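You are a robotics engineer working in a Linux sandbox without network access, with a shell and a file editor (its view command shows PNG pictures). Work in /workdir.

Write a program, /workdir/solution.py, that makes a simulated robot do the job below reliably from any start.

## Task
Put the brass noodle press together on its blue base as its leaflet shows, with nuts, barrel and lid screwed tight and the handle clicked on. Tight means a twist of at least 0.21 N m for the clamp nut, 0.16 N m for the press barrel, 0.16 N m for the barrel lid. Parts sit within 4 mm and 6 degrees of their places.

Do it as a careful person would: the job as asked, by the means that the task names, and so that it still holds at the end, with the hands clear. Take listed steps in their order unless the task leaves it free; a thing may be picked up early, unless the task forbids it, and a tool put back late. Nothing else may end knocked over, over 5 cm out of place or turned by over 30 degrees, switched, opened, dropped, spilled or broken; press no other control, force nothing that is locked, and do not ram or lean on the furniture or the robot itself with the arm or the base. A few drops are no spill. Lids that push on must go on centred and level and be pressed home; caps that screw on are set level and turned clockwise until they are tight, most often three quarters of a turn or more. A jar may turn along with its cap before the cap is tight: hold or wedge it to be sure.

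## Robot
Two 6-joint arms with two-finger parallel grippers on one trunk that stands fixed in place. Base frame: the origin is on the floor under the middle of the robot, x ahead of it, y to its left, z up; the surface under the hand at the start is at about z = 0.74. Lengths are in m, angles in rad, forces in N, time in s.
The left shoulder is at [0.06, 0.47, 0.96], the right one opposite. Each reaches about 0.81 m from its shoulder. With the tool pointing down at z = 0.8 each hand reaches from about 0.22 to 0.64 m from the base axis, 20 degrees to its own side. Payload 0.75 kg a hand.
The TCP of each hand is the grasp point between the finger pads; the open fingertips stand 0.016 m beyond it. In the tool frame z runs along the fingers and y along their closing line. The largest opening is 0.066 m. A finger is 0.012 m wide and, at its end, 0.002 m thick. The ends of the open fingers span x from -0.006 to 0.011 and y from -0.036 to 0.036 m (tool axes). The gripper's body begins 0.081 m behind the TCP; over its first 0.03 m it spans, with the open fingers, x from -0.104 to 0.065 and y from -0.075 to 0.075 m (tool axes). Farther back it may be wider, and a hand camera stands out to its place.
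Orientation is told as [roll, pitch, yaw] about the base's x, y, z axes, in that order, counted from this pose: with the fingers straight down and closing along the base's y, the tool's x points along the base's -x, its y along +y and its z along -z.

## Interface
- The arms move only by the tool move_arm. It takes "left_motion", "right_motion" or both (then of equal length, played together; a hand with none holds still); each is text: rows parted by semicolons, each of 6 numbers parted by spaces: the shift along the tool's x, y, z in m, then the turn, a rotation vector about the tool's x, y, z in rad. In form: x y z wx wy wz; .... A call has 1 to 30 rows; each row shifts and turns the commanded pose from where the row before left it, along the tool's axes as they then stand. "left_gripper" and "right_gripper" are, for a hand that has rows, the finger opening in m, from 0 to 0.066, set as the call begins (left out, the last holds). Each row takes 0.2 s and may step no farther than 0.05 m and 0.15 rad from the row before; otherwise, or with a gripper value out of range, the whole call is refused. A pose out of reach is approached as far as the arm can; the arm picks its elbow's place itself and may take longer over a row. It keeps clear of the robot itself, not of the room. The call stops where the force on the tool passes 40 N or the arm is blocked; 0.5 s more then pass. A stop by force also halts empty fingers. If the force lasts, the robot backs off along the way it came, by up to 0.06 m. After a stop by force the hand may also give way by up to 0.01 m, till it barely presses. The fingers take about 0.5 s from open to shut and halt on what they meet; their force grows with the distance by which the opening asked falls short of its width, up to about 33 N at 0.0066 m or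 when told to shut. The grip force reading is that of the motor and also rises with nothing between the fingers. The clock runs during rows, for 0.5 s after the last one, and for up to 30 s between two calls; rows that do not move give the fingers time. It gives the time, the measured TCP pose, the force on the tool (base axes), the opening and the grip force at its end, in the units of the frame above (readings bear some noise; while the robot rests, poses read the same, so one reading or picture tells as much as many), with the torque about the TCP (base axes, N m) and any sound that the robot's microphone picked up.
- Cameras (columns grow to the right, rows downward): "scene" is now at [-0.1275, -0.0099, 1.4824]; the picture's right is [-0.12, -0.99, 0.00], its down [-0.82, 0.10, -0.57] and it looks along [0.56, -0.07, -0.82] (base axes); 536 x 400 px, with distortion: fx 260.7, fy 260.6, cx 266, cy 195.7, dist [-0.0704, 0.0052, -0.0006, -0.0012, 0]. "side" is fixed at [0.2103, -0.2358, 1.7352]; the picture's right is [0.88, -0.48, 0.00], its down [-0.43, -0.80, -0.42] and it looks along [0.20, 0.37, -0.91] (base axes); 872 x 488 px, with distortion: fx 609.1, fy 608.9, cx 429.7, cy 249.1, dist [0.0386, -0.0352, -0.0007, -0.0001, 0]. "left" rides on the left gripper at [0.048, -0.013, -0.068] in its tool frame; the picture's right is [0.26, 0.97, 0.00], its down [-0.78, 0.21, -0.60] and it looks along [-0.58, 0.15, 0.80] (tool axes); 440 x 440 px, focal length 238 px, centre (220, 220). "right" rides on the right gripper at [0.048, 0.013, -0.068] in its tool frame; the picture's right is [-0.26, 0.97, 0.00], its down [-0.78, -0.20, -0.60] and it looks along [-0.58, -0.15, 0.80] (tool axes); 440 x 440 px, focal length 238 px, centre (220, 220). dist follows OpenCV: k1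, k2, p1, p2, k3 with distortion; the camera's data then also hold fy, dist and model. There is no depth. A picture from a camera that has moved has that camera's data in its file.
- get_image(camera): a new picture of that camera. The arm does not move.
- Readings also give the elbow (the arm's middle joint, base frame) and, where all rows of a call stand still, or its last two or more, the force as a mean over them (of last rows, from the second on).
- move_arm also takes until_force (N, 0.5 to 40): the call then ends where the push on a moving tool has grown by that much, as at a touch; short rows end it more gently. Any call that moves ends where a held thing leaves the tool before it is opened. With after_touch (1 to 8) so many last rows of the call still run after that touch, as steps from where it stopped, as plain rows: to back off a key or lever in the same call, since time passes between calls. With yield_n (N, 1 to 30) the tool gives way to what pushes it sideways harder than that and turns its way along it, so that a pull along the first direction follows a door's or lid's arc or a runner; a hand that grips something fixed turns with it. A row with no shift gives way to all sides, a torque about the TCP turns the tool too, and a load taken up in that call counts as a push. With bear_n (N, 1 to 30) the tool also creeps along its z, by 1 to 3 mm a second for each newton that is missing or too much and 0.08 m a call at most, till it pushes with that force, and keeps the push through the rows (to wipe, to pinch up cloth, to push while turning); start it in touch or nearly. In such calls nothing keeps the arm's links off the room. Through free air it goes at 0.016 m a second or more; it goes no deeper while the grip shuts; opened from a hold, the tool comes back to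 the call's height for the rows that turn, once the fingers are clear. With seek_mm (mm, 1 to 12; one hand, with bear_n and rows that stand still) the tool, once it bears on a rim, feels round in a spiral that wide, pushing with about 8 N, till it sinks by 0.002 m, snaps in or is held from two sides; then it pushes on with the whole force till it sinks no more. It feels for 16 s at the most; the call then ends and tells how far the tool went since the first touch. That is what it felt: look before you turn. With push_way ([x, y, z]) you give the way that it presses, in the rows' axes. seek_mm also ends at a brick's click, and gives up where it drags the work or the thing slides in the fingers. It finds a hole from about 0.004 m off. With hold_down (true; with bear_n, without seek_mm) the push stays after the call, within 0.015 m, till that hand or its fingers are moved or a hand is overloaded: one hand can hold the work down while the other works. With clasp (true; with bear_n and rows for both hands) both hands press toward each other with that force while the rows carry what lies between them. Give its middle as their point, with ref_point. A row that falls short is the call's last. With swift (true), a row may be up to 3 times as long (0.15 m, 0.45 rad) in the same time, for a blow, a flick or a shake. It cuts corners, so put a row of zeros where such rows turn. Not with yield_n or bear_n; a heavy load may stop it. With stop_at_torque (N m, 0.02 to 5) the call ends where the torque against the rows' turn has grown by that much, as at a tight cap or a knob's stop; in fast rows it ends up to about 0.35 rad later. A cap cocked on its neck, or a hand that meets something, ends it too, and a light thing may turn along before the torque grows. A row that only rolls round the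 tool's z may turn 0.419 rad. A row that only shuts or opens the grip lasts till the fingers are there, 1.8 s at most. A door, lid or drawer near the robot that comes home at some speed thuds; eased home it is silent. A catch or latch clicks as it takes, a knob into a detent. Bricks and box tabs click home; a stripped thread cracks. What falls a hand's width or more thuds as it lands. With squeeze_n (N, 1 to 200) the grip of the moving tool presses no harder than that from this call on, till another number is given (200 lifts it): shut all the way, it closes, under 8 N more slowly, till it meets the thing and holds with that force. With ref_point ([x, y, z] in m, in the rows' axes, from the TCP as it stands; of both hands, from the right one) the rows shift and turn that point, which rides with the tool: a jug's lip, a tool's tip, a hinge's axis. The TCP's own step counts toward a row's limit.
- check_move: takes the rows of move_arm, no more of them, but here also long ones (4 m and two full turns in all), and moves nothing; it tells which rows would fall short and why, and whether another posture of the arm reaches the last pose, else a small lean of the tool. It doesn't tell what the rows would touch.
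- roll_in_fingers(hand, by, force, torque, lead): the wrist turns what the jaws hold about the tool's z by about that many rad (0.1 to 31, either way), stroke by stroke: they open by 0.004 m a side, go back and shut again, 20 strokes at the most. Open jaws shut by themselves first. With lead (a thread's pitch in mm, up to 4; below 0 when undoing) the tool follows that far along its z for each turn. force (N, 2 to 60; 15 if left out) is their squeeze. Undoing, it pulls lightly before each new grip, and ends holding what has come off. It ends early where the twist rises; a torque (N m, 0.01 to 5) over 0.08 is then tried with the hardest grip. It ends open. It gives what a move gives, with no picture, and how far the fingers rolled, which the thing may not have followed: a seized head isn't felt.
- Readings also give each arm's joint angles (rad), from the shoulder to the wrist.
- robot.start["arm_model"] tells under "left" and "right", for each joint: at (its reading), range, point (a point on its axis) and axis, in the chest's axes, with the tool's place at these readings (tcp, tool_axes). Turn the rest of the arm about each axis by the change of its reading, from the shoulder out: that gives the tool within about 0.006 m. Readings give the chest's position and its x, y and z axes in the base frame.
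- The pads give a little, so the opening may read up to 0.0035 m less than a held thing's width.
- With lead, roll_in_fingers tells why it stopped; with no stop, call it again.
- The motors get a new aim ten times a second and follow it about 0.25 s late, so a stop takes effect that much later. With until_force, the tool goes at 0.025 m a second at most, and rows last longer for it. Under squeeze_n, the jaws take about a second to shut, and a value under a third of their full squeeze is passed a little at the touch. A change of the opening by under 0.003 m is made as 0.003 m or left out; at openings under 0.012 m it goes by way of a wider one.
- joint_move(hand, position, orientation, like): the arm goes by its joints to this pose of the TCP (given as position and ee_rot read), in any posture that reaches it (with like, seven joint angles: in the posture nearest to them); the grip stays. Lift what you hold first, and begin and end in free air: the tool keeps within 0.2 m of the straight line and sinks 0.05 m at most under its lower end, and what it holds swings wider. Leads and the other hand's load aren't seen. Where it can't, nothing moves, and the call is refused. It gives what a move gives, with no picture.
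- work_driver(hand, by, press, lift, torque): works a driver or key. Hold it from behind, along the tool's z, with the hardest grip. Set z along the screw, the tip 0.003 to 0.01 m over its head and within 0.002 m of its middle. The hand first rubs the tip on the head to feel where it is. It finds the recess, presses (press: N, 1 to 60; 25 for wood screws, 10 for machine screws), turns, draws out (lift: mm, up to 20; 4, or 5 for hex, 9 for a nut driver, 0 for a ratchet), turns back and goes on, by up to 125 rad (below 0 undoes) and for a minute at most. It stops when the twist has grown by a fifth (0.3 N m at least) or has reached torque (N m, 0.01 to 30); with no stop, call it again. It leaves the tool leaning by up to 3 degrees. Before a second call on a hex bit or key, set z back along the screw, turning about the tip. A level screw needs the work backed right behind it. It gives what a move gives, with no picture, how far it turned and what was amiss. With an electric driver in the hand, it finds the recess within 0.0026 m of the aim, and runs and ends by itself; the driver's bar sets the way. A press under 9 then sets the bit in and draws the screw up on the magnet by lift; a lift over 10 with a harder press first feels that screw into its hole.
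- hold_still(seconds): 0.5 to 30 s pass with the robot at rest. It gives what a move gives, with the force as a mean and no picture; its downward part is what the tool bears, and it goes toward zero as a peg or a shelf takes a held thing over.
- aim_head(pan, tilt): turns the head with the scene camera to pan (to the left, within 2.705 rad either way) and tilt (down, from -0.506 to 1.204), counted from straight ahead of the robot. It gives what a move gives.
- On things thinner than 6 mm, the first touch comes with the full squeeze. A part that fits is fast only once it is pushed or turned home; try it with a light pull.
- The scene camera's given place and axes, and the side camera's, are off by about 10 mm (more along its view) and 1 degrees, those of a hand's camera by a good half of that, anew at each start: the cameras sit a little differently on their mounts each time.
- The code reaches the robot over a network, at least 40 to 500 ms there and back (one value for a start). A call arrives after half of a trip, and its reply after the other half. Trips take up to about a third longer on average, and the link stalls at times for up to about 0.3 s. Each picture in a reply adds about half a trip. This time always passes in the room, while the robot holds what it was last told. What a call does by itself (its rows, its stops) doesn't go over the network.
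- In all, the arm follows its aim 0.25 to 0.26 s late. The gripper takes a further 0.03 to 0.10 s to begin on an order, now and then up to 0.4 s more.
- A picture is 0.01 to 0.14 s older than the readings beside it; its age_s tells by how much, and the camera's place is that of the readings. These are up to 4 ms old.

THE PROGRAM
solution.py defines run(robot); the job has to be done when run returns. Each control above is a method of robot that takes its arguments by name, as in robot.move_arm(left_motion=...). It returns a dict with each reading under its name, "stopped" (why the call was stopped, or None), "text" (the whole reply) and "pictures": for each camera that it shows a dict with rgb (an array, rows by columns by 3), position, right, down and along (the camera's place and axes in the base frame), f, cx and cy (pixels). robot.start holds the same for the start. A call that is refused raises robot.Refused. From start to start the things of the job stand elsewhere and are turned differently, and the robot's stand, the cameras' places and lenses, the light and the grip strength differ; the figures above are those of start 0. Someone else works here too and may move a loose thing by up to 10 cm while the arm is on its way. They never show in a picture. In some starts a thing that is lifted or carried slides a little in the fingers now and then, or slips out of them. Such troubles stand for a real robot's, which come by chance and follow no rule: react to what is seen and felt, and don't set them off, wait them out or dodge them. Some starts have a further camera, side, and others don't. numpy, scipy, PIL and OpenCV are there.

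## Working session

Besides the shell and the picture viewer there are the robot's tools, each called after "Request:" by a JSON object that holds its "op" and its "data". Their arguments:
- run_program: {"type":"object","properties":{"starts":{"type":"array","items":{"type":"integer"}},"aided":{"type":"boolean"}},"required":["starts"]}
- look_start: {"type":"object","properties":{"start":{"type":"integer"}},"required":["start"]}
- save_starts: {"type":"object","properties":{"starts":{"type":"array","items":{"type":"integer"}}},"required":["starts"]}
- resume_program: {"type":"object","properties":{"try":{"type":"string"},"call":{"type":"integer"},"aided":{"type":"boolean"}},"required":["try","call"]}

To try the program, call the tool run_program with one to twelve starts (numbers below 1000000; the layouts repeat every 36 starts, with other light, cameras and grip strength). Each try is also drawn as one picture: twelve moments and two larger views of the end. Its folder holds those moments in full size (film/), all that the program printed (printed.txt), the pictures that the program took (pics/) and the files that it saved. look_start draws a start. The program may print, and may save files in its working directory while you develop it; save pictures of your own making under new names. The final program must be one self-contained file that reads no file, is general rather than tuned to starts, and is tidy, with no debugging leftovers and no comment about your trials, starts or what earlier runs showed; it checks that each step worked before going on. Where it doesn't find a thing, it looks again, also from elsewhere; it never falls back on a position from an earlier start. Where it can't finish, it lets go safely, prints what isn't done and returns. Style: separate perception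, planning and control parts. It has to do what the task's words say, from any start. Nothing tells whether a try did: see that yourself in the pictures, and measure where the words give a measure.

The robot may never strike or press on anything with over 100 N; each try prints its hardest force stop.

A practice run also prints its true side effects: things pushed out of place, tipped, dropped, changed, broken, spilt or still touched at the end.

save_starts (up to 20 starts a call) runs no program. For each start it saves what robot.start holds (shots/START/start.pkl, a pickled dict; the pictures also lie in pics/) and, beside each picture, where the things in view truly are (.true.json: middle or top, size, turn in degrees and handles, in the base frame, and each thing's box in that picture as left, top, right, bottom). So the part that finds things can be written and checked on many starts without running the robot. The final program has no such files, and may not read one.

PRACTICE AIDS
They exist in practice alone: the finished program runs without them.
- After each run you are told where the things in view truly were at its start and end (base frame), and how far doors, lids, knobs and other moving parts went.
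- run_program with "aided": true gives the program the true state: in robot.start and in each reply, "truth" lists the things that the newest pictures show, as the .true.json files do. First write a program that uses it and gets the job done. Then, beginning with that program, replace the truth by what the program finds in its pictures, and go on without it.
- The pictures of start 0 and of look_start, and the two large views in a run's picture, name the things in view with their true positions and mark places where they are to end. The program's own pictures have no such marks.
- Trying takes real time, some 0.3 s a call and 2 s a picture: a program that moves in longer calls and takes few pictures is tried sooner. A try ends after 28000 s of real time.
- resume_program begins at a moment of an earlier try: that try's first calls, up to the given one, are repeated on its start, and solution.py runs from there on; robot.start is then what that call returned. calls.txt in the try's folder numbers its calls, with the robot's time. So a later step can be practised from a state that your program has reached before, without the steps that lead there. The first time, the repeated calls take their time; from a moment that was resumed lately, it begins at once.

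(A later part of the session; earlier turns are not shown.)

```bash
cd /workdir && cat src/c_w_find.py src/e_control.py
```

```text
# ======================================================================================
# Perception: finding things whose place is not known
# ======================================================================================

PARTS = ("base", "dish", "bridge", "nut 1", "nut 2", "die", "barrel", "plunger", "lid", "handle")
BYSTANDERS = ("leaflet", "stand", "spreader", "cap", "knob")
IN_HAND_SPREAD = np.r_[1.5 * DEG, 2.5 * DEG, 1.5 * DEG, 1.2 * MM, 0.5 * MM, 1.2 * MM]
LYING = {"barrel": pose(rot_y(96 * DEG), (0, 0, 31.6 * MM)), "plunger": pose(rot_y(96 * DEG), (0, 0, 18.5 * MM))}


def has_tint(rgb, tint):
    """Which colours are of a tint; glare passes for brass too."""
    red, green, blue = np.moveaxis(np.log(rgb.astype(float) + 6), -1, 0)
    warm, yellow, glare = red - green, green - blue, rgb[..., 1] > 243
    return {"grey": (np.abs(warm) < 0.12) & (np.abs(yellow) < 0.15),
            "brass": (yellow > 0.11) & (yellow > 1.85 * warm) | glare,
            "wood": (warm > 0.08) & (yellow > warm * 0.8) & (yellow < 0.45),
            "blue": (warm < -0.06) & (yellow < -0.05),
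            "red": (warm > 0.3) & (yellow < 0.2)}[tint]


def blue_plate(view):
    """The pose of the patch of blue on the table that is as large as the press's base, or None."""
    step = 3 * MM
    grid = np.stack(np.meshgrid(np.arange(0.15, 0.85, step), np.arange(-0.55, 0.55, step), [TABLE + 0.015]), -1)[:, :, 0]
    uv = view.project(grid)
    blue = (has_tint(sample(view.rgb, uv), "blue") & view.sees(uv)).astype(np.uint8)
    blue = cv2.morphologyEx(cv2.morphologyEx(blue, cv2.MORPH_CLOSE, np.ones((5, 5))), cv2.MORPH_OPEN, np.ones((3, 3)))
    count, labels, stats, _ = cv2.connectedComponentsWithStats(blue)
    misfit = np.abs(np.log(stats[1:, cv2.CC_STAT_AREA] * step ** 2 / (0.2 * 0.123)))
    if count < 2 or misfit.min() > 0.6:
        return None
    (x, y), (a, b), angle = cv2.minAreaRect((grid[labels == 1 + misfit.argmin()][:, :2] / MM).astype(np.float32))
    return pose(rot_z((angle + (90 if a < b else 0)) * DEG), (x * MM, y * MM, TABLE))


class Sweep:
    """The level edges that several views show, laid onto a grid over the table."""
    STEP = 2 * MM

    def __init__(self, views, low, high):
        self.views, self.levels = views, {}
        axes = [np.arange(a, b, self.STEP) for a, b in zip(low, high)]
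        self.grid = np.stack(np.meshgrid(*axes, [TABLE], indexing="ij"), -1)[:, :, 0].astype(np.float32)

    def level(self, height):
        """Per cell at this height, edge strength as a complex number whose angle is twice the edge's."""
        if height not in self.levels:
            total, weights = np.zeros(self.grid.shape[:2], np.complex64), np.full(self.grid.shape[:2], 0.5)
            for view in self.views:
                uv = view.project(self.grid + UP * height)
                near = view.sees(uv) & (np.linalg.norm(self.grid - view.camera[:3, 3], axis=-1) < 0.55)
                (ux, vx), (uy, vy) = (np.gradient(uv, axis=i)[near].T for i in (0, 1))
                a, b, c = sample(view.soft_tensor, uv[near]).T
                xx, yy = a * ux * ux + b * ux * vx + c * vx * vx, a * uy * uy + b * uy * vy + c * vy * vy
                xy = 2 * a * ux * uy + b * (ux * vy + uy * vx) + 2 * c * vx * vy
                weight = np.minimum(np.abs(ux * vy - uy * vx), 5)
                total[near] += weight * (yy - xx - 1j * xy) / (xx + yy + 1e-12) * (a + c) / (a + c + EDGE_LEVEL ** 2)
                weights[near] += weight
            self.levels[height] = total / weights
        return self.levels[height]

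    def scores(self, shape, T):
        """For each cell, how well the level edges of a shape at T, shifted there, are borne out."""
        eye = apply(inverse(T), shape.middle(T) + 0.5 * UP)
        edges = shape.edges(eye)
        edges = moved_edges(T, edges[~shape.hides(edges[:, :3], eye)])
        edges = edges[np.abs(unit(edges[:, 3:6])[:, 2]) < 0.4]
        edges = edges[::1 + len(edges) // 70]
        tangents = edges[:, 3] + 1j * edges[:, 4]
        shares = edges[:, 6] * np.abs(tangents)
        factors = np.complex64(shares / shares.sum() * np.exp(-2j * np.angle(tangents)))
        score = np.zeros(self.grid.shape[:2], np.complex64)
        for factor, point in zip(factors, edges[:, :3]):
            cell = np.round(point[:2] / self.STEP).astype(int)
            here, there = (tuple(slice(max(0, d), max(0, n + min(0, d))) for d, n in zip(sign * cell, score.shape))
                           for sign in (-1, 1))
            score[here] += factor * self.level(round(point[2] / (3 * MM)) * 3 * MM)[there]
        return score.real

    def candidates(self, shape, rest, yaws, count):
        """The likeliest poses of a shape that rests on the table as given, turned by any of `yaws`."""
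        poses = [pose(rot_z(yaw)) @ rest for yaw in yaws]
        best, which = np.full(self.grid.shape[:2], -1.0), np.zeros(self.grid.shape[:2], int)
        for i, T in enumerate(poses):
            score = self.scores(shape, T)
            which[score > best] = i
            best = np.maximum(best, score)
        peaks = np.argwhere((best == cv2.dilate(best, np.ones((13, 13)))) & (best > 0.12))
        peaks = peaks[np.argsort(-best[tuple(peaks.T)])[:count]]
        return [shifted(poses[which[i, j]], self.grid[i, j]) for i, j in peaks]


def resting_ways(kind):
    """The ways in which a thing may rest on the table: its pose there and the turns to try."""
    shape = SHAPES[kind]
    if kind == "leaflet":
        return [(np.eye(4), np.arange(-120, -59, 1.5) * DEG)]
    ways = [(np.eye(4), np.arange(0, shape.period, 5 * MM / shape.radius) if shape.period else [0.0])]
    if kind in LYING:
        ways.append((LYING[kind], np.arange(0, 360, 5) * DEG))
    return ways


class Finder:
    """Finds things in views, and follows the parts from picture to picture."""

    def __init__(self, world):
        self.world = world

    def parts(self):
        return [t for t in self.world.known() if t.name in PARTS]

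    def tints(self, view, shape, T, skip):
        """For each visible point of a shape's patch, whether it has the tint it should have."""
        points = apply(T, shape.patch[~shape.hides(shape.patch, apply(inverse(T), view.camera[:3, 3]))])
        uv = view.project(points[~self.world.hidden(view, points, skip)])
        return has_tint(sample(view.rgb, uv[view.sees(uv)]), shape.tint)

    def tint_share(self, views, shape, T, skip):
        counts = [(tints.sum(), len(tints)) for tints in (self.tints(v, shape, T, skip) for v in views)]
        right, seen = np.array([1 / norm(v.camera[:3, 3] - T[:3, 3]) ** 2 for v in views]) @ counts
        return right / (seen + 1e-6)

    def is_free(self, shape, T):
        """Whether a shape at T keeps out of all known things."""
        def pierces(a, A, b, B):
            points = apply(inverse(B) @ A, np.vstack([a.fixed_edges[:, :3], a.patch]))
            return np.min([s.distance(points) for s in b.solids]) < -0.9 * MM
        return not any(pierces(shape, T, t.shape, t.pose()) or pierces(t.shape, t.pose(), shape, T)
                       for t in self.world.known())

    @staticmethod
    def best_views(views, shape, T, count=6):
        def worth(view):
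            local = shape.outline(inverse(view.camera) @ T)
            return (view.sees(view.pixels(local)) / (local * local).sum(1)).mean()
        return [v for v in sorted(views, key=worth, reverse=True)[:count] if worth(v) > 0]

    def rate(self, views, shape, T, reach, skip=None):
        """Refines a likely pose; returns its score, from edges and tint, and the better pose."""
        views = self.best_views(views, shape, T)
        if not views:
            return 0.0, T
        turn = min(reach, 0.012) / max(shape.radius, shape.height) if shape.period or not is_upright(T) else 0.0
        score, T = self.world.search(views, shape, T, reach, turn, skip)
        return score * min(1.0, self.tint_share(views, shape, T, skip) / 0.7), T

    def find(self, things, views, low, high, least, level=0.0):
        """Gives places to the unknown things that the views show in a box, standing `level` over the table."""
        things = [t for t in things if not t.known]
        sweep, offers = Sweep(views, low, high), []
        for kind in sorted({t.kind for t in things}):
            shape = SHAPES[kind]
            for rest, yaws in resting_ways(kind):
                for T in sweep.candidates(shape, raised(rest, level), yaws, 5 if len(yaws) > 1 else 12):
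                    if self.is_free(shape, T):
                        offers.append((*self.rate(views, shape, T, 0.03 if kind == "leaflet" else 5 * MM), kind))
        for score, T, kind in sorted(offers, key=lambda offer: -offer[0]):
            thing = next((t for t in things if t.kind == kind and not t.known), None)
            if thing and score > least and self.is_free(thing.shape, T):
                self.world.put(thing, T, on_table_spread(2.5 * MM, 2 * DEG, 2 * MM if level else 0))

    def find_on_table(self, things, views, low, high):
        """Takes the plain things first, and the faint ones once these have set the cameras right."""
        self.find(things, views, low, high, 0.6)
        self.world.refit(views, self.parts())
        self.find(things, views, low, high, 0.45)
        self.world.refit(views, [t for t in self.parts() if t in things or t.name == "base"])

    def outline_table(self, views, low, high):
        """Notes how far the table reaches: over the wood that the views agree on, and under all things."""
        grid = Sweep(views, low, high).grid[::3, ::3]
        votes = np.zeros((2,) + grid.shape[:2])
        for view in views:
            uv = view.project(grid)
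            seen = view.sees(uv) & (np.linalg.norm(grid - view.camera[:3, 3], axis=-1) < 0.55)
            votes += seen & has_tint(sample(view.rgb, uv), "wood"), seen
        wood = cv2.morphologyEx(np.uint8(votes[0] >= np.maximum(2, 0.8 * votes[1])), cv2.MORPH_OPEN, np.ones((5, 5)))
        feet = np.vstack([t.shape.outline(t.pose()) for t in self.parts()])
        self.world.table = cv2.convexHull(np.float32(np.vstack([grid[wood > 0], feet])[:, :2]))

    def align(self, view, thing, reach, turn):
        """Fits a camera whose pose may be far off to one thing; tells whether that worked."""
        _, T = self.world.search([view], thing.shape, thing.pose(), reach, turn, thing)
        return bool(self.world.update(view, [thing], [(thing, T)], 4 + 40 * reach, least=0.45))

    def _guess_in_hand(self, view, thing):
        """Where a held thing lies if it has slid or swung between the pads, else None."""
        frame = view.hand.pose() @ pose(rot_x(np.pi / 2), PINCH)
        near, _ = self.world.search([view], thing.shape, thing.pose(), 1.5 * MM, 2 * DEG, thing, frame)
        far, T = self.world.search([view], thing.shape, thing.pose(), 14 * MM, 20 * DEG, thing, frame)
        return T if far > max(1.2 * near, 0.4) else None

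    def follow(self, view):
        """Updates the parts from a picture, and marks those that aren't where they were."""
        world, parts = self.world, self.parts()
        for thing in parts:
            if thing.parent is view.hand:
                world.loosen(thing, IN_HAND_SPREAD / 2)
                T = self._guess_in_hand(view, thing)
                if T is not None:
                    world.put(thing, T, IN_HAND_SPREAD * 1.5, view.hand)
        gone = [t for t in parts if t.parent is None and t.missed or self.is_absent(view, t)]
        for spread in (3.0, 6.0):
            matched = world.update(view, [t for t in parts if t not in gone], spread=spread)
            if any(not t.held for t in matched):
                break
        for thing in parts:
            plain = thing.seen > 150 and norm(thing.place - view.camera[:3, 3]) < 0.3
            if thing.parent is None and (thing in gone or plain and thing not in matched):
                thing.missed = not self.confirm(view, thing, thing.pose(), on_table_spread(2 * MM, 2 * DEG))

    def is_absent(self, view, thing):
        """Whether a thing is plainly not where it is thought to be, going by its tint."""
        tints = self.tints(view, thing.shape, thing.pose(), thing)
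        return len(tints) > 12 and tints.mean() < 0.15 and norm(thing.place - view.camera[:3, 3]) < 0.35

    def confirm(self, view, thing, T, spread, parent=None, reach=0.012):
        """Looks for a thing close to T; if it is there, its estimate starts anew from the picture."""
        turn = reach / max(thing.shape.radius, thing.shape.height) if thing.shape.period or not is_upright(T) else 0.0
        score, T = self.world.search([view], thing.shape, T, reach, turn, thing)
        tints = self.tints(view, thing.shape, T, thing)
        if score < 0.4 or len(tints) > 8 and tints.mean() < 0.4:
            return False
        self.world.put(thing, T, spread, parent)
        self.world.update(view, self.parts(), spread=2.0)
        return thing.match > 0.3


# ======================================================================================
# Control: the robot's calls, and arms that make up for sag and friction
# ======================================================================================

JOINT_FRICTION = np.array([0.0043, 0.0085, 0.008, 0.002, 0.0025, 0.005])
JOINT_STIFFNESS = np.array([43.0, 265.0, 227.0, 10.4, 37.0, 10.4])
SAG_PER_LEVER = 0.045


def rows_text(rows):
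    return "; ".join(" ".join("%.5f" % v for v in row) for row in rows)


class Link:
    """Calls the robot and keeps the hand models' readings up to date."""

    def __init__(self, robot, world):
        self.robot, self.world, self.reply = robot, world, robot.start
        self.sounds = ""

    def call(self, name, **arguments):
        try:
            self.reply = getattr(self.robot, name)(**arguments)
        except self.robot.Refused as refusal:
            raise Trouble("%s was refused: %s" % (name, refusal))
        self.sounds += str(self.reply.get("heard", ""))
        for hand, model in self.world.hands.items():
            model.joints = joints_for(hand, read_pose(self.reply, hand))
            model.opening = self.reply[hand + "_width"]
        return self.reply

    def stopped_by(self, words):
        return words in (self.reply["stopped"] or "")

    def picture(self, camera):
        return self.robot.get_image(camera=camera)["pictures"][camera]


class Arm:
    """Moves one hand to true poses. `command` follows the robot's own aim, as joint angles."""

    def __init__(self, name, link):
        self.name, self.link, self.model = name, link, link.world.hands[name]
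        self.bias = np.zeros(6)
        self.forget_command()

    @property
    def joints(self):
        return self.model.joints

    @property
    def opening(self):
        return self.model.opening

    def pose(self):
        return self.model.pose()

    def _rest(self, q):
        """The command under which the arm would hang at q with no friction at work."""
        aim = q + self.bias
        aim[1:3] -= SAG_PER_LEVER * np.array(gravity_levers(q))
        return aim

    def forget_command(self):
        self.bias = np.zeros(6)
        self.command = self._rest(self.joints)

    def send(self, commands, grip=None, **options):
        """Plays joint commands as rows; returns False if the robot ended them early."""
        if grip is not None:
            options[self.name + "_gripper"] = float(np.clip(grip, 0, OPEN))
        rows, aims = [], []
        at = forward(self.name, self.command)
        for q in commands:
            goal = forward(self.name, q)
            twist = twist_between(at, goal)
            count = int(max(norm(twist[:3]) / 0.145, norm(twist[3:]) / 0.048)) + 1
            for _ in range(count):
                rows.append(np.r_[twist[3:] @ at[:3, :3], twist[:3] @ at[:3, :3]] / count)
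                at = nudged(at, twist / count)
                aims.append(at)
        for first in range(0, len(rows), 30):
            reply = self.link.call("move_arm", **{self.name + "_motion": rows_text(rows[first:first + 30])}, **options)
            self.command = joints_for(self.name, aims[:first + 30][-1])
            if reply["stopped"] or "out of reach" in reply["text"]:
                self.forget_command()
                return False
        return True

    def follow(self, path, free=True, **options):
        """Takes the joints along a path, leading each by its friction; learns the sag if the way is free."""
        before = last = self.joints
        lead, commands = np.zeros(6), []
        for q in path:
            lead = np.clip(0.5 * lead + (q - last) / 0.0012, -1, 1)
            commands.append(self._rest(q) + lead * JOINT_FRICTION)
            last = q
        if not self.send(commands, **options):
            return False
        if free:
            slack = self.command - self._rest(self.joints)
            moved = (np.abs(self.joints - before) > 0.002) & (np.abs(lead) > 0.99)
            self.bias += slack - np.where(moved, lead * JOINT_FRICTION, np.clip(slack, -JOINT_FRICTION, JOINT_FRICTION))
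        return True

    def move(self, T, step=0.03, **options):
        path = straight_path(self.name, self.joints, self.model.joints_to_reach(T), step)
        return self.follow(path, **options)

    def settle(self, T, within=0.5 * MM, point=(0, 0, TIP), tries=5):
        """Corrects until a point of the tool is at its place; returns the miss."""
        for attempt in range(tries + 1):
            now = self.pose()
            miss = (apply(now, point) - apply(T, point)) * (1, 1, 0.5)
            miss = max(norm(miss), 0.07 * norm(twist_between(now, T)[:3]))
            if miss < within or attempt == tries:
                return miss
            self.follow([self.model.joints_to_reach(T)])

    def load_offset(self, force):
        """How far the command must lead the joints for the tool to push with this force."""
        here = forward(self.name, self.joints)[:3, 3]
        levers = np.array([forward(self.name, self.joints + d)[:3, 3] - here for d in np.eye(6) * 1e-4]) / 1e-4
        return levers @ force / JOINT_STIFFNESS

    def relax(self):
        """Stops pushing on whatever the tool touches."""
        self.send([self._rest(self.joints)])

    def push(self, tools, force, **options):
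        """Follows tool poses in touch with something, pushing down with about `force`."""
        offset = self.load_offset(-UP * force)
        return self.follow([self.model.joints_to_reach(T) + offset for T in tools], free=False, **options)

    def grip(self, opening):
        self.send([self.command] * 3, grip=opening)
        return self.opening

    def twist(self):
        """The torque with which the tool turns clockwise about the upright."""
        return self.link.reply[self.name + "_torque"][2]

    def look(self):
        return self.link.world.view_from(self.model, self.link.picture(self.name))
```

```bash
cd /workdir && cat src/d_plan.py
```

```text
# ======================================================================================
# Planning: grasps, strokes and paths that are in reach and clear of things
# ======================================================================================

WRIST_REACH = 0.603
SPIN_STEP = 10 * DEG
TILTS = np.arange(-45, 48, 7.5) * DEG
APPROACH = 0.035
EASY = 5.0


class Seat:
    """Where a part belongs on the base, by the heights of its underside in mm.

    It comes to rest at `rests` and is screwed or pressed from there to `home`. On its way down it
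    passes `gates`: each a height and the part whose middle it has to meet there.
    """

    def __init__(self, home, rests, gates, x=0.0, pitch=0.0):
        self.home, self.rests, self.x, self.pitch = home * MM, rests * MM, x * MM, pitch * MM
        self.gates = [(height * MM, guide) for height, guide in gates]


SEATS = {
    "dish": Seat(17, 17, [(21, "base")]),
    "bridge": Seat(85, 85, [(109, "base")]),
    "nut 1": Seat(95, 104, [(109, "base")], x=-POST_X, pitch=1.25),
    "nut 2": Seat(95, 104, [(109, "base")], x=POST_X, pitch=1.25),
    "die": Seat(95, 95, [(101.7, "bridge")]),
    "barrel": Seat(97, 101, [(111, "bridge")], pitch=2),
    "plunger": Seat(111, 111, [(192, "barrel")]),
    "lid": Seat(180, 184, [(237.5, "plunger"), (222, "plunger"), (192, "barrel")], pitch=2),
    "handle": Seat(225, 230.5, [(237.5, "plunger")]),
}


class Grasp:
    """A tool pose in a thing's own frame; `tilt` leans the fingers about their closing line."""

    def __init__(self, width, opening, height, tilt, yaw=0.0, aside=0.0, floor=0.0, cost=0.0):
        R = rot_z(yaw) @ rot_y(-tilt) @ TOOL_DOWN
        tip_depth = -((finger_points(0, 1) - PINCH) @ R[2]).min()
        point = rot_z(yaw) @ (0, aside * MM, max(height * MM, floor * MM + tip_depth + 1.8 * MM))
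        self.tool = pose(R, point - R @ PINCH)
        self.width, self.opening, self.cost = width * MM, opening * MM, cost
        self.body = gripper_points(self.opening)

    def as_held(self, thing):
        """This grasp as it has turned out for a thing in the hand."""
        actual = copy.copy(self)
        actual.tool = inverse(thing.local)
        return actual


@functools.cache
def grasps_for(kind, lying):
    if lying:
        width, opening, heights = {"barrel": (44.4, 62, (48, 36, 60, 72)), "plunger": (10.8, 30, (40, 60))}[kind]
        return [Grasp(width, opening, h, t, floor=-np.inf, cost=abs(h - heights[0]) / 40)
                for h in heights for t in np.r_[-135:-40:9, 45:136:9] * DEG]
    if kind == "dish":
        return [Grasp(2, 22, 14, t, aside=50.7 * s) for t in TILTS for s in (-1, 1)]
    if kind == "bridge":
        return ([Grasp(58, 66, 5, t) for t in TILTS]
                + [Grasp(50.6, 64, 13, t, yaw * DEG, floor=8.5, cost=1.5)
                   for t in TILTS[3:-2] for yaw in (-50, -25, 25, 50)])
    if kind == "handle":
        return [Grasp(28, 46, 17, t, yaw * DEG, cost=abs(yaw) / 50) for t in TILTS for yaw in (0, -25, 25)]
    width, opening, height = {"nut": (29.5, 44, 8.5), "die": (40.8, 55, 12), "barrel": (44.4, 62, 76),
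                              "plunger": (10.8, 34, 106), "lid": (55.6, 66, 10)}[kind]
    return [Grasp(width, opening, height, t) for t in TILTS]


def alike_poses(shape, T):
    """The poses in which a thing looks as it does at T, clockwise."""
    if not is_upright(T):
        level = np.arctan2(-T[2, 1], -T[2, 0])
        return [spun(T, level + side + roll * DEG) for side in (0, np.pi) for roll in (0, -15, 15, -30, 30, -42, 42)]
    return [spun(T, -a) for a in np.arange(0, 2 * np.pi - 1e-6, shape.period or SPIN_STEP)]


class Stance:
    """A tool pose with its joints, how awkward it is, and how far it can turn a thing clockwise."""

    def __init__(self, tool=None, joints=None, cost=np.inf):
        self.tool, self.joints, self.cost, self.stroke = tool, joints, cost, 0.0


class Place:
    """A pose of a thing that is approached from `rise` above, with the best stance for each way to hold it."""

    def __init__(self, planner, thing, T, rise=APPROACH, seat=None):
        self.planner, self.thing, self.T, self.rise, self.seat = planner, thing, T, rise, seat
        self.obstacles = planner.obstacles(thing) + [(thing.shape, inverse(T))]
        self.stance = functools.cache(self._best_stance)

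    def _best_stance(self, hand, grasp):
        ring = [self.planner.stance(hand, T @ grasp.tool, grasp.body, self.obstacles, self.rise)
                for T in alike_poses(self.thing.shape, self.T)]
        if self.seat and self.seat.pitch:
            for first, stance in enumerate(ring):
                for a, b in itertools.pairwise(ring[first:] + ring[:first]):
                    if max(a.cost, b.cost) == np.inf or np.abs(a.joints - b.joints).max() > 0.6:
                        break
                    stance.stroke += SPIN_STEP
            for stance in ring:
                stance.cost = stance.cost / 2 + (150 * DEG / (stance.stroke + 25 * DEG)) ** 2
        return min(ring, key=lambda s: s.cost)


class Move:
    """One hand takes a thing at `start` with a grasp, and brings it to `goal`."""

    def __init__(self, cost, hand=None, grasp=None, start=None, goal=None):
        self.cost, self.hand, self.grasp, self.start, self.goal = cost, hand, grasp, start, goal


class Planner:
    def __init__(self, world):
        self.world = world
        self.imagined = {}

    @contextlib.contextmanager
    def imagining(self, poses):
        """Plans as if things stood at these poses, or were gone where the pose is None."""
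        before, self.imagined = self.imagined, self.imagined | poses
        try:
            yield
        finally:
            self.imagined = before

    def obstacles(self, skip=None):
        poses = {t: self.imagined.get(t, t.pose()) for t in self.world.known() if t is not skip}
        return [(t.shape, inverse(T)) for t, T in poses.items() if T is not None]

    @staticmethod
    def gap(points, room, obstacles):
        least = np.inf
        for shape, back in obstacles:
            local = apply(back, points)
            near = (np.hypot(local[:, 0], local[:, 1]) < shape.radius + 0.06) & (local[:, 2] < shape.height + 0.06)
            if near.any():
                least = min(least, (shape.distance(local[near]) - room[near]).min())
        return least

    def clearance(self, hand, joints, body, obstacles):
        """The least gap between the room and the forearm with a `body` of points in tool axes."""
        elbow, wrist, _ = arm_links(hand.name, joints)
        points = np.vstack([apply(hand.true_pose(joints), body[0]), np.linspace(wrist, elbow, 8)])
        room = np.r_[body[1], np.full(8, 0.035)]
        return min((points[:, 2] - TABLE - room).min(), self.gap(points, room, obstacles))

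    @staticmethod
    def strain(hand, joints):
        """How near a posture is to the ends of the arm's reach and of its joints."""
        slack = WRIST_REACH - norm(arm_links(hand.name, joints)[1] - SHOULDER[hand.name])
        if slack < 0.005 or not within_limits(joints, 0.07):
            return np.inf
        return (max(0, 0.03 - slack) / 0.018) ** 2 + (max(0, 0.65 - joints[4]) / 0.25) ** 2 + 0.1 * joints[3] ** 2

    def stance(self, hand, tool, body, obstacles, rise):
        """Rates a tool pose that is approached from `rise` above."""
        if norm(tool[:3, 3] - HAND_LENGTH * tool[:3, 2] - SHOULDER[hand.name]) > WRIST_REACH + 0.015:
            return Stance()
        low = hand.joints_to_reach(tool, rounds=1)
        if self.strain(hand, low) == np.inf:
            return Stance()
        high = hand.joints_to_reach(raised(tool, rise), rounds=1)
        cost = max(self.strain(hand, low), self.strain(hand, high))
        if cost == np.inf or np.abs(high - low).max() > 0.6 + 6 * rise:
            return Stance()
        gap = min(self.clearance(hand, q, body, obstacles) for q in (low, high))
        if gap <= 0:
            return Stance()
        tilt = angle_between(tool[:3, 2], -UP)
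        return Stance(tool, low, cost + (tilt / (32 * DEG)) ** 2 + 0.5 * max(0, 1 - gap / 0.004) ** 2 + 0.02 * low[5] ** 2)

    def viewpoint(self, hand, point, turn):
        """Joint angles from which a hand's camera looks down at a point of the table, or None."""
        outward = (point - SHOULDER[hand.name]) * (1, 1, 0)
        R = rot_z(heading(outward) + MIRROR[hand.name] * turn) @ TOOL_DOWN
        body, obstacles = gripper_points(OPEN), self.obstacles()
        for height, back in itertools.product((0.22, 0.27, 0.32), (0, 0.04, 0.08)):
            place = point + 0.02 * R[:, 0] - unit(outward) * (back + max(0, norm(outward) - 0.51))
            joints = hand.joints_to_reach(pose(R, np.r_[place[:2], TABLE + height]))
            if self.strain(hand, joints) < EASY and self.clearance(hand, joints, body, obstacles) > 0.025:
                return joints
        return None

    def seat_pose(self, name, height):
        return self.world["base"].pose() @ pose(p=(SEATS[name].x, 0, height))

    def seat_place(self, part):
        seat = SEATS[part.name]
        return Place(self, part, self.seat_pose(part.name, seat.rests), seat.gates[0][0] - seat.rests + 0.008, seat)

    def transfer(self, thing, start, goal, bound=np.inf):
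        """The cheapest move of a thing between two places, if it costs less than `bound`."""
        best = Move(bound)
        for hand in self.world.hands.values():
            for grasp in grasps_for(thing.kind, not (is_upright(start.T) and is_upright(goal.T))):
                cost = grasp.cost + start.stance(hand, grasp).cost
                if cost < best.cost:
                    cost += goal.stance(hand, grasp).cost
                    if cost < best.cost:
                        best = Move(cost, hand, grasp, start, goal)
        return best if best.hand else Move(np.inf)

    def room_at(self, thing, T, obstacles):
        """The room round a thing that is put on the table at T; none if it comes near the table's edge."""
        points = thing.shape.outline(T)[::3]
        if any(cv2.pointPolygonTest(self.world.table, (float(x), float(y)), True) < 0.015 for x, y, _ in points):
            return 0.0
        return min(self.gap(points, np.zeros(len(points)), obstacles), 0.05)

    def free_spots(self, thing, near, rests, count=30):
        """Poses on the table, spread apart, where a thing can rest as in one of `rests`; near and roomy ones first."""
        rated, spots, obstacles = [], [], self.obstacles(thing)
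        for x, y in itertools.product(near[0] + np.arange(-0.24, 0.25, 0.015), near[1] + np.arange(-0.3, 0.31, 0.015)):
            for rest in rests:
                T = shifted(rest, np.r_[np.array([x, y]) - thing.shape.middle(rest)[:2], TABLE])
                room = self.room_at(thing, T, obstacles)
                if room > 0.012:
                    rated.append((norm((x, y) - near[:2]) - 3 * room, T))
        for _, T in sorted(rated, key=lambda r: r[0]):
            if all(norm((T - other)[:3, 3]) > 0.035 or norm((T - other)[:3, :3]) > 0.1 for other in spots):
                spots.append(T)
                if len(spots) == count * len(rests):
                    break
        return spots

    @staticmethod
    def rest_like(thing, T):
        """How a thing rests on the table if it is put down much as it is turned at T."""
        return pose(levelled(T)[:3, :3]) if is_upright(T) else pose(rot_z(heading(T[:3, 2]))) @ LYING[thing.kind]

    def _first_move(self, part, stop_cost):
        """The first move on the cheapest way to a part's seat, with up to two stops on the table."""
        here, seat = Place(self, part, part.pose()), self.seat_place(part)
        lying = not is_upright(here.T)
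        best = Move(np.inf) if lying else self.transfer(part, here, seat)
        total, enough = best.cost, stop_cost + EASY + (stop_cost + EASY) * lying
        if total < enough or not self._can_take(part, here, np.inf):
            return best
        midway = np.array([0.5 * here.T[0, 3] + 0.15, 0.4 * (here.T[1, 3] + seat.T[1, 3])])
        yaws = [heading(midway - s[:2]) for s in SHOULDER.values()] + [heading(here.T[:3, 0])]
        for T in self.free_spots(part, midway, [pose(rot_z(yaw)) for yaw in (yaws if part.shape.period else [0.0])]):
            standing = Place(self, part, T)
            rest = stop_cost + self.transfer(part, standing, seat, total - stop_cost).cost
            if rest < total:
                first = self.transfer(part, here, standing, total - rest)
                ways = [(first.cost + rest, first)]
                for laid in self._laid_towards_shoulders(part, T) if lying else []:
                    first = self.transfer(part, here, laid, total - rest - stop_cost)
                    if first.hand:
                        second = self.transfer(part, laid, standing, total - rest - stop_cost - first.cost)
                        ways.append((first.cost + stop_cost + second.cost + rest, first))
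                total, best = min(ways + [(total, best)], key=lambda way: way[0])
            if total < enough:
                break
        return best

    def _laid_towards_shoulders(self, part, spot):
        for shoulder in SHOULDER.values():
            T = pose(rot_z(heading(shoulder - spot[:3, 3]))) @ LYING[part.kind]
            T = shifted(T, spot[:3, 3] - part.shape.middle(T) * (1, 1, 0))
            if self.room_at(part, T, self.obstacles(part)) > 0.012:
                yield Place(self, part, T)

    def _can_take(self, part, place, bound):
        return any(place.stance(hand, grasp).cost < bound
                   for grasp in grasps_for(part.kind, not is_upright(place.T)) for hand in self.world.hands.values())

    def _stays_in_reach(self, part, T):
        """Whether a part at T can be taken once the press is built up as far as it will be by then."""
        earlier = itertools.takewhile(lambda name: name != part.name, SEATS)
        with self.imagining({self.world[name]: self.seat_pose(name, SEATS[name].home) for name in earlier}):
            return self._can_take(part, Place(self, part, T), 1.5 * EASY)

    def _moves_aside(self, part):
        here = Place(self, part, part.pose())
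        if self._can_take(part, here, np.inf):
            for T in self.free_spots(part, part.place - (0.08, 0, 0), [self.rest_like(part, here.T)], 50):
                move = self.transfer(part, here, Place(self, part, T), 2 * EASY)
                if move.hand and self._stays_in_reach(part, T):
                    yield move

    def next_move(self, part, stop_cost):
        """The next move towards seating a part; it shifts another part if that is in the way or will be shut in."""
        later = [self.world[name] for name in list(SEATS)[list(SEATS).index(part.name) + 1:]]
        later = [t for t in later if t.known and t.parent is None]
        for other in later:
            if not self._stays_in_reach(other, other.pose()):
                for move in self._moves_aside(other):
                    return move
        move = self._first_move(part, stop_cost)
        if move.hand:
            return move
        for other in sorted(later, key=lambda t: min(norm(t.place - part.place), norm(t.place[:2] - (0.35, 0))))[:4]:
            with self.imagining({other: None}):
                helps = self._first_move(part, 4 * EASY).hand
            for move in itertools.islice(self._moves_aside(other), 12) if helps else []:
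                with self.imagining({other: move.goal.T}):
                    if self._first_move(part, 4 * EASY).hand:
                        return move
        raise Trouble("no hand can bring the %s to its seat" % part.name)

    def way_down(self, thing, hand, grasp):
        """A free place on the table where a hand can leave the thing that it holds."""
        T = thing.pose()
        places = [Place(self, thing, spot) for spot in self.free_spots(thing, T[:3, 3], [self.rest_like(thing, T)], 20)]
        return min(places, key=lambda p: p.stance(hand, grasp).cost + 5 * norm((p.T - T)[:2, 3]), default=None)

    def hold_in_place(self, part):
        """The best way to take hold of a part on its seat, all the way home."""
        seat = SEATS[part.name]
        place = Place(self, part, self.seat_pose(part.name, seat.home), seat.rests - seat.home + 0.012, seat)
        moves = [Move(grasp.cost + place.stance(hand, grasp).cost, hand, grasp, place)
                 for hand in self.world.hands.values() for grasp in grasps_for(part.kind, False)]
        best = min(moves, key=lambda move: move.cost)
        if best.cost == np.inf:
            raise Trouble("no hand can get at the %s" % part.name)
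        return best

    @staticmethod
    def joint_path(waypoints):
        path = []
        for a, b in zip(waypoints, waypoints[1:]):
            count = int(np.abs((b - a) * (4.5, 4, 3, 1.1, 1.4, 1)).max() / 0.14) + 1
            path += list(np.linspace(a, b, count + 1)[1:]) + [b]
        return path[:-1]

    def route(self, hand, goal, body, obstacles, lowest, room=0.02):
        """Joint angles from the present posture to `goal`, as low as keeps clear of things, but over `lowest`."""
        ends = [hand.joints, goal]
        tools = [forward(hand.name, q) for q in ends]
        gaps = [self.clearance(hand, q, body, obstacles) for q in ends]
        best, lowest = (-np.inf, None), max(lowest, min(T[2, 3] for T in tools))
        for height, inward in ((h, i) for i in (0, 0.1, 0.2) for h in np.arange(lowest, lowest + 0.43, 0.035) if h < TABLE + 0.45):
            vias = []
            for q, T in zip(ends, tools):
                if height > T[2, 3] or inward:
                    vias.append(self.lifted(hand, q, max(0, height - T[2, 3]), 0))
            if inward:
                vias[1:1] = [self.lifted(hand, q, 0, inward) for q in vias]
            path = self.joint_path([ends[0]] + vias + [goal])
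            spare = np.inf
            for q in path:
                tip = forward(hand.name, q)[:3, 3]
                needed = min([room] + [g - 0.001 + 0.15 * norm(tip - T[:3, 3]) for g, T in zip(gaps, tools)])
                spare = min(spare, self.clearance(hand, q, body, obstacles) - max(needed, min(0, *gaps)))
                if spare < best[0]:
                    break
            if spare >= 0:
                return path
            best = max(best, (spare, path), key=lambda b: b[0])
        if best[0] < -0.5 * room:
            raise Trouble("no clear way for the %s hand" % hand.name)
        return best[1]

    @staticmethod
    def lifted(hand, joints, up, inward):
        T = forward(hand.name, joints)
        toward = unit((SHOULDER[hand.name] - T[:3, 3]) * (1, 1, 0))
        q = joints_for(hand.name, shifted(T, UP * up + toward * inward))
        if q[2] < 0.55:
            q[1] -= (0.55 - q[2]) / 2
            q[2] = 0.55
        if np.abs(q - joints)[3:].max() > 1.0:
            q[3:] = joints[3:]
        return np.clip(q, JOINT_LOW + 0.05, JOINT_HIGH - 0.05)
```

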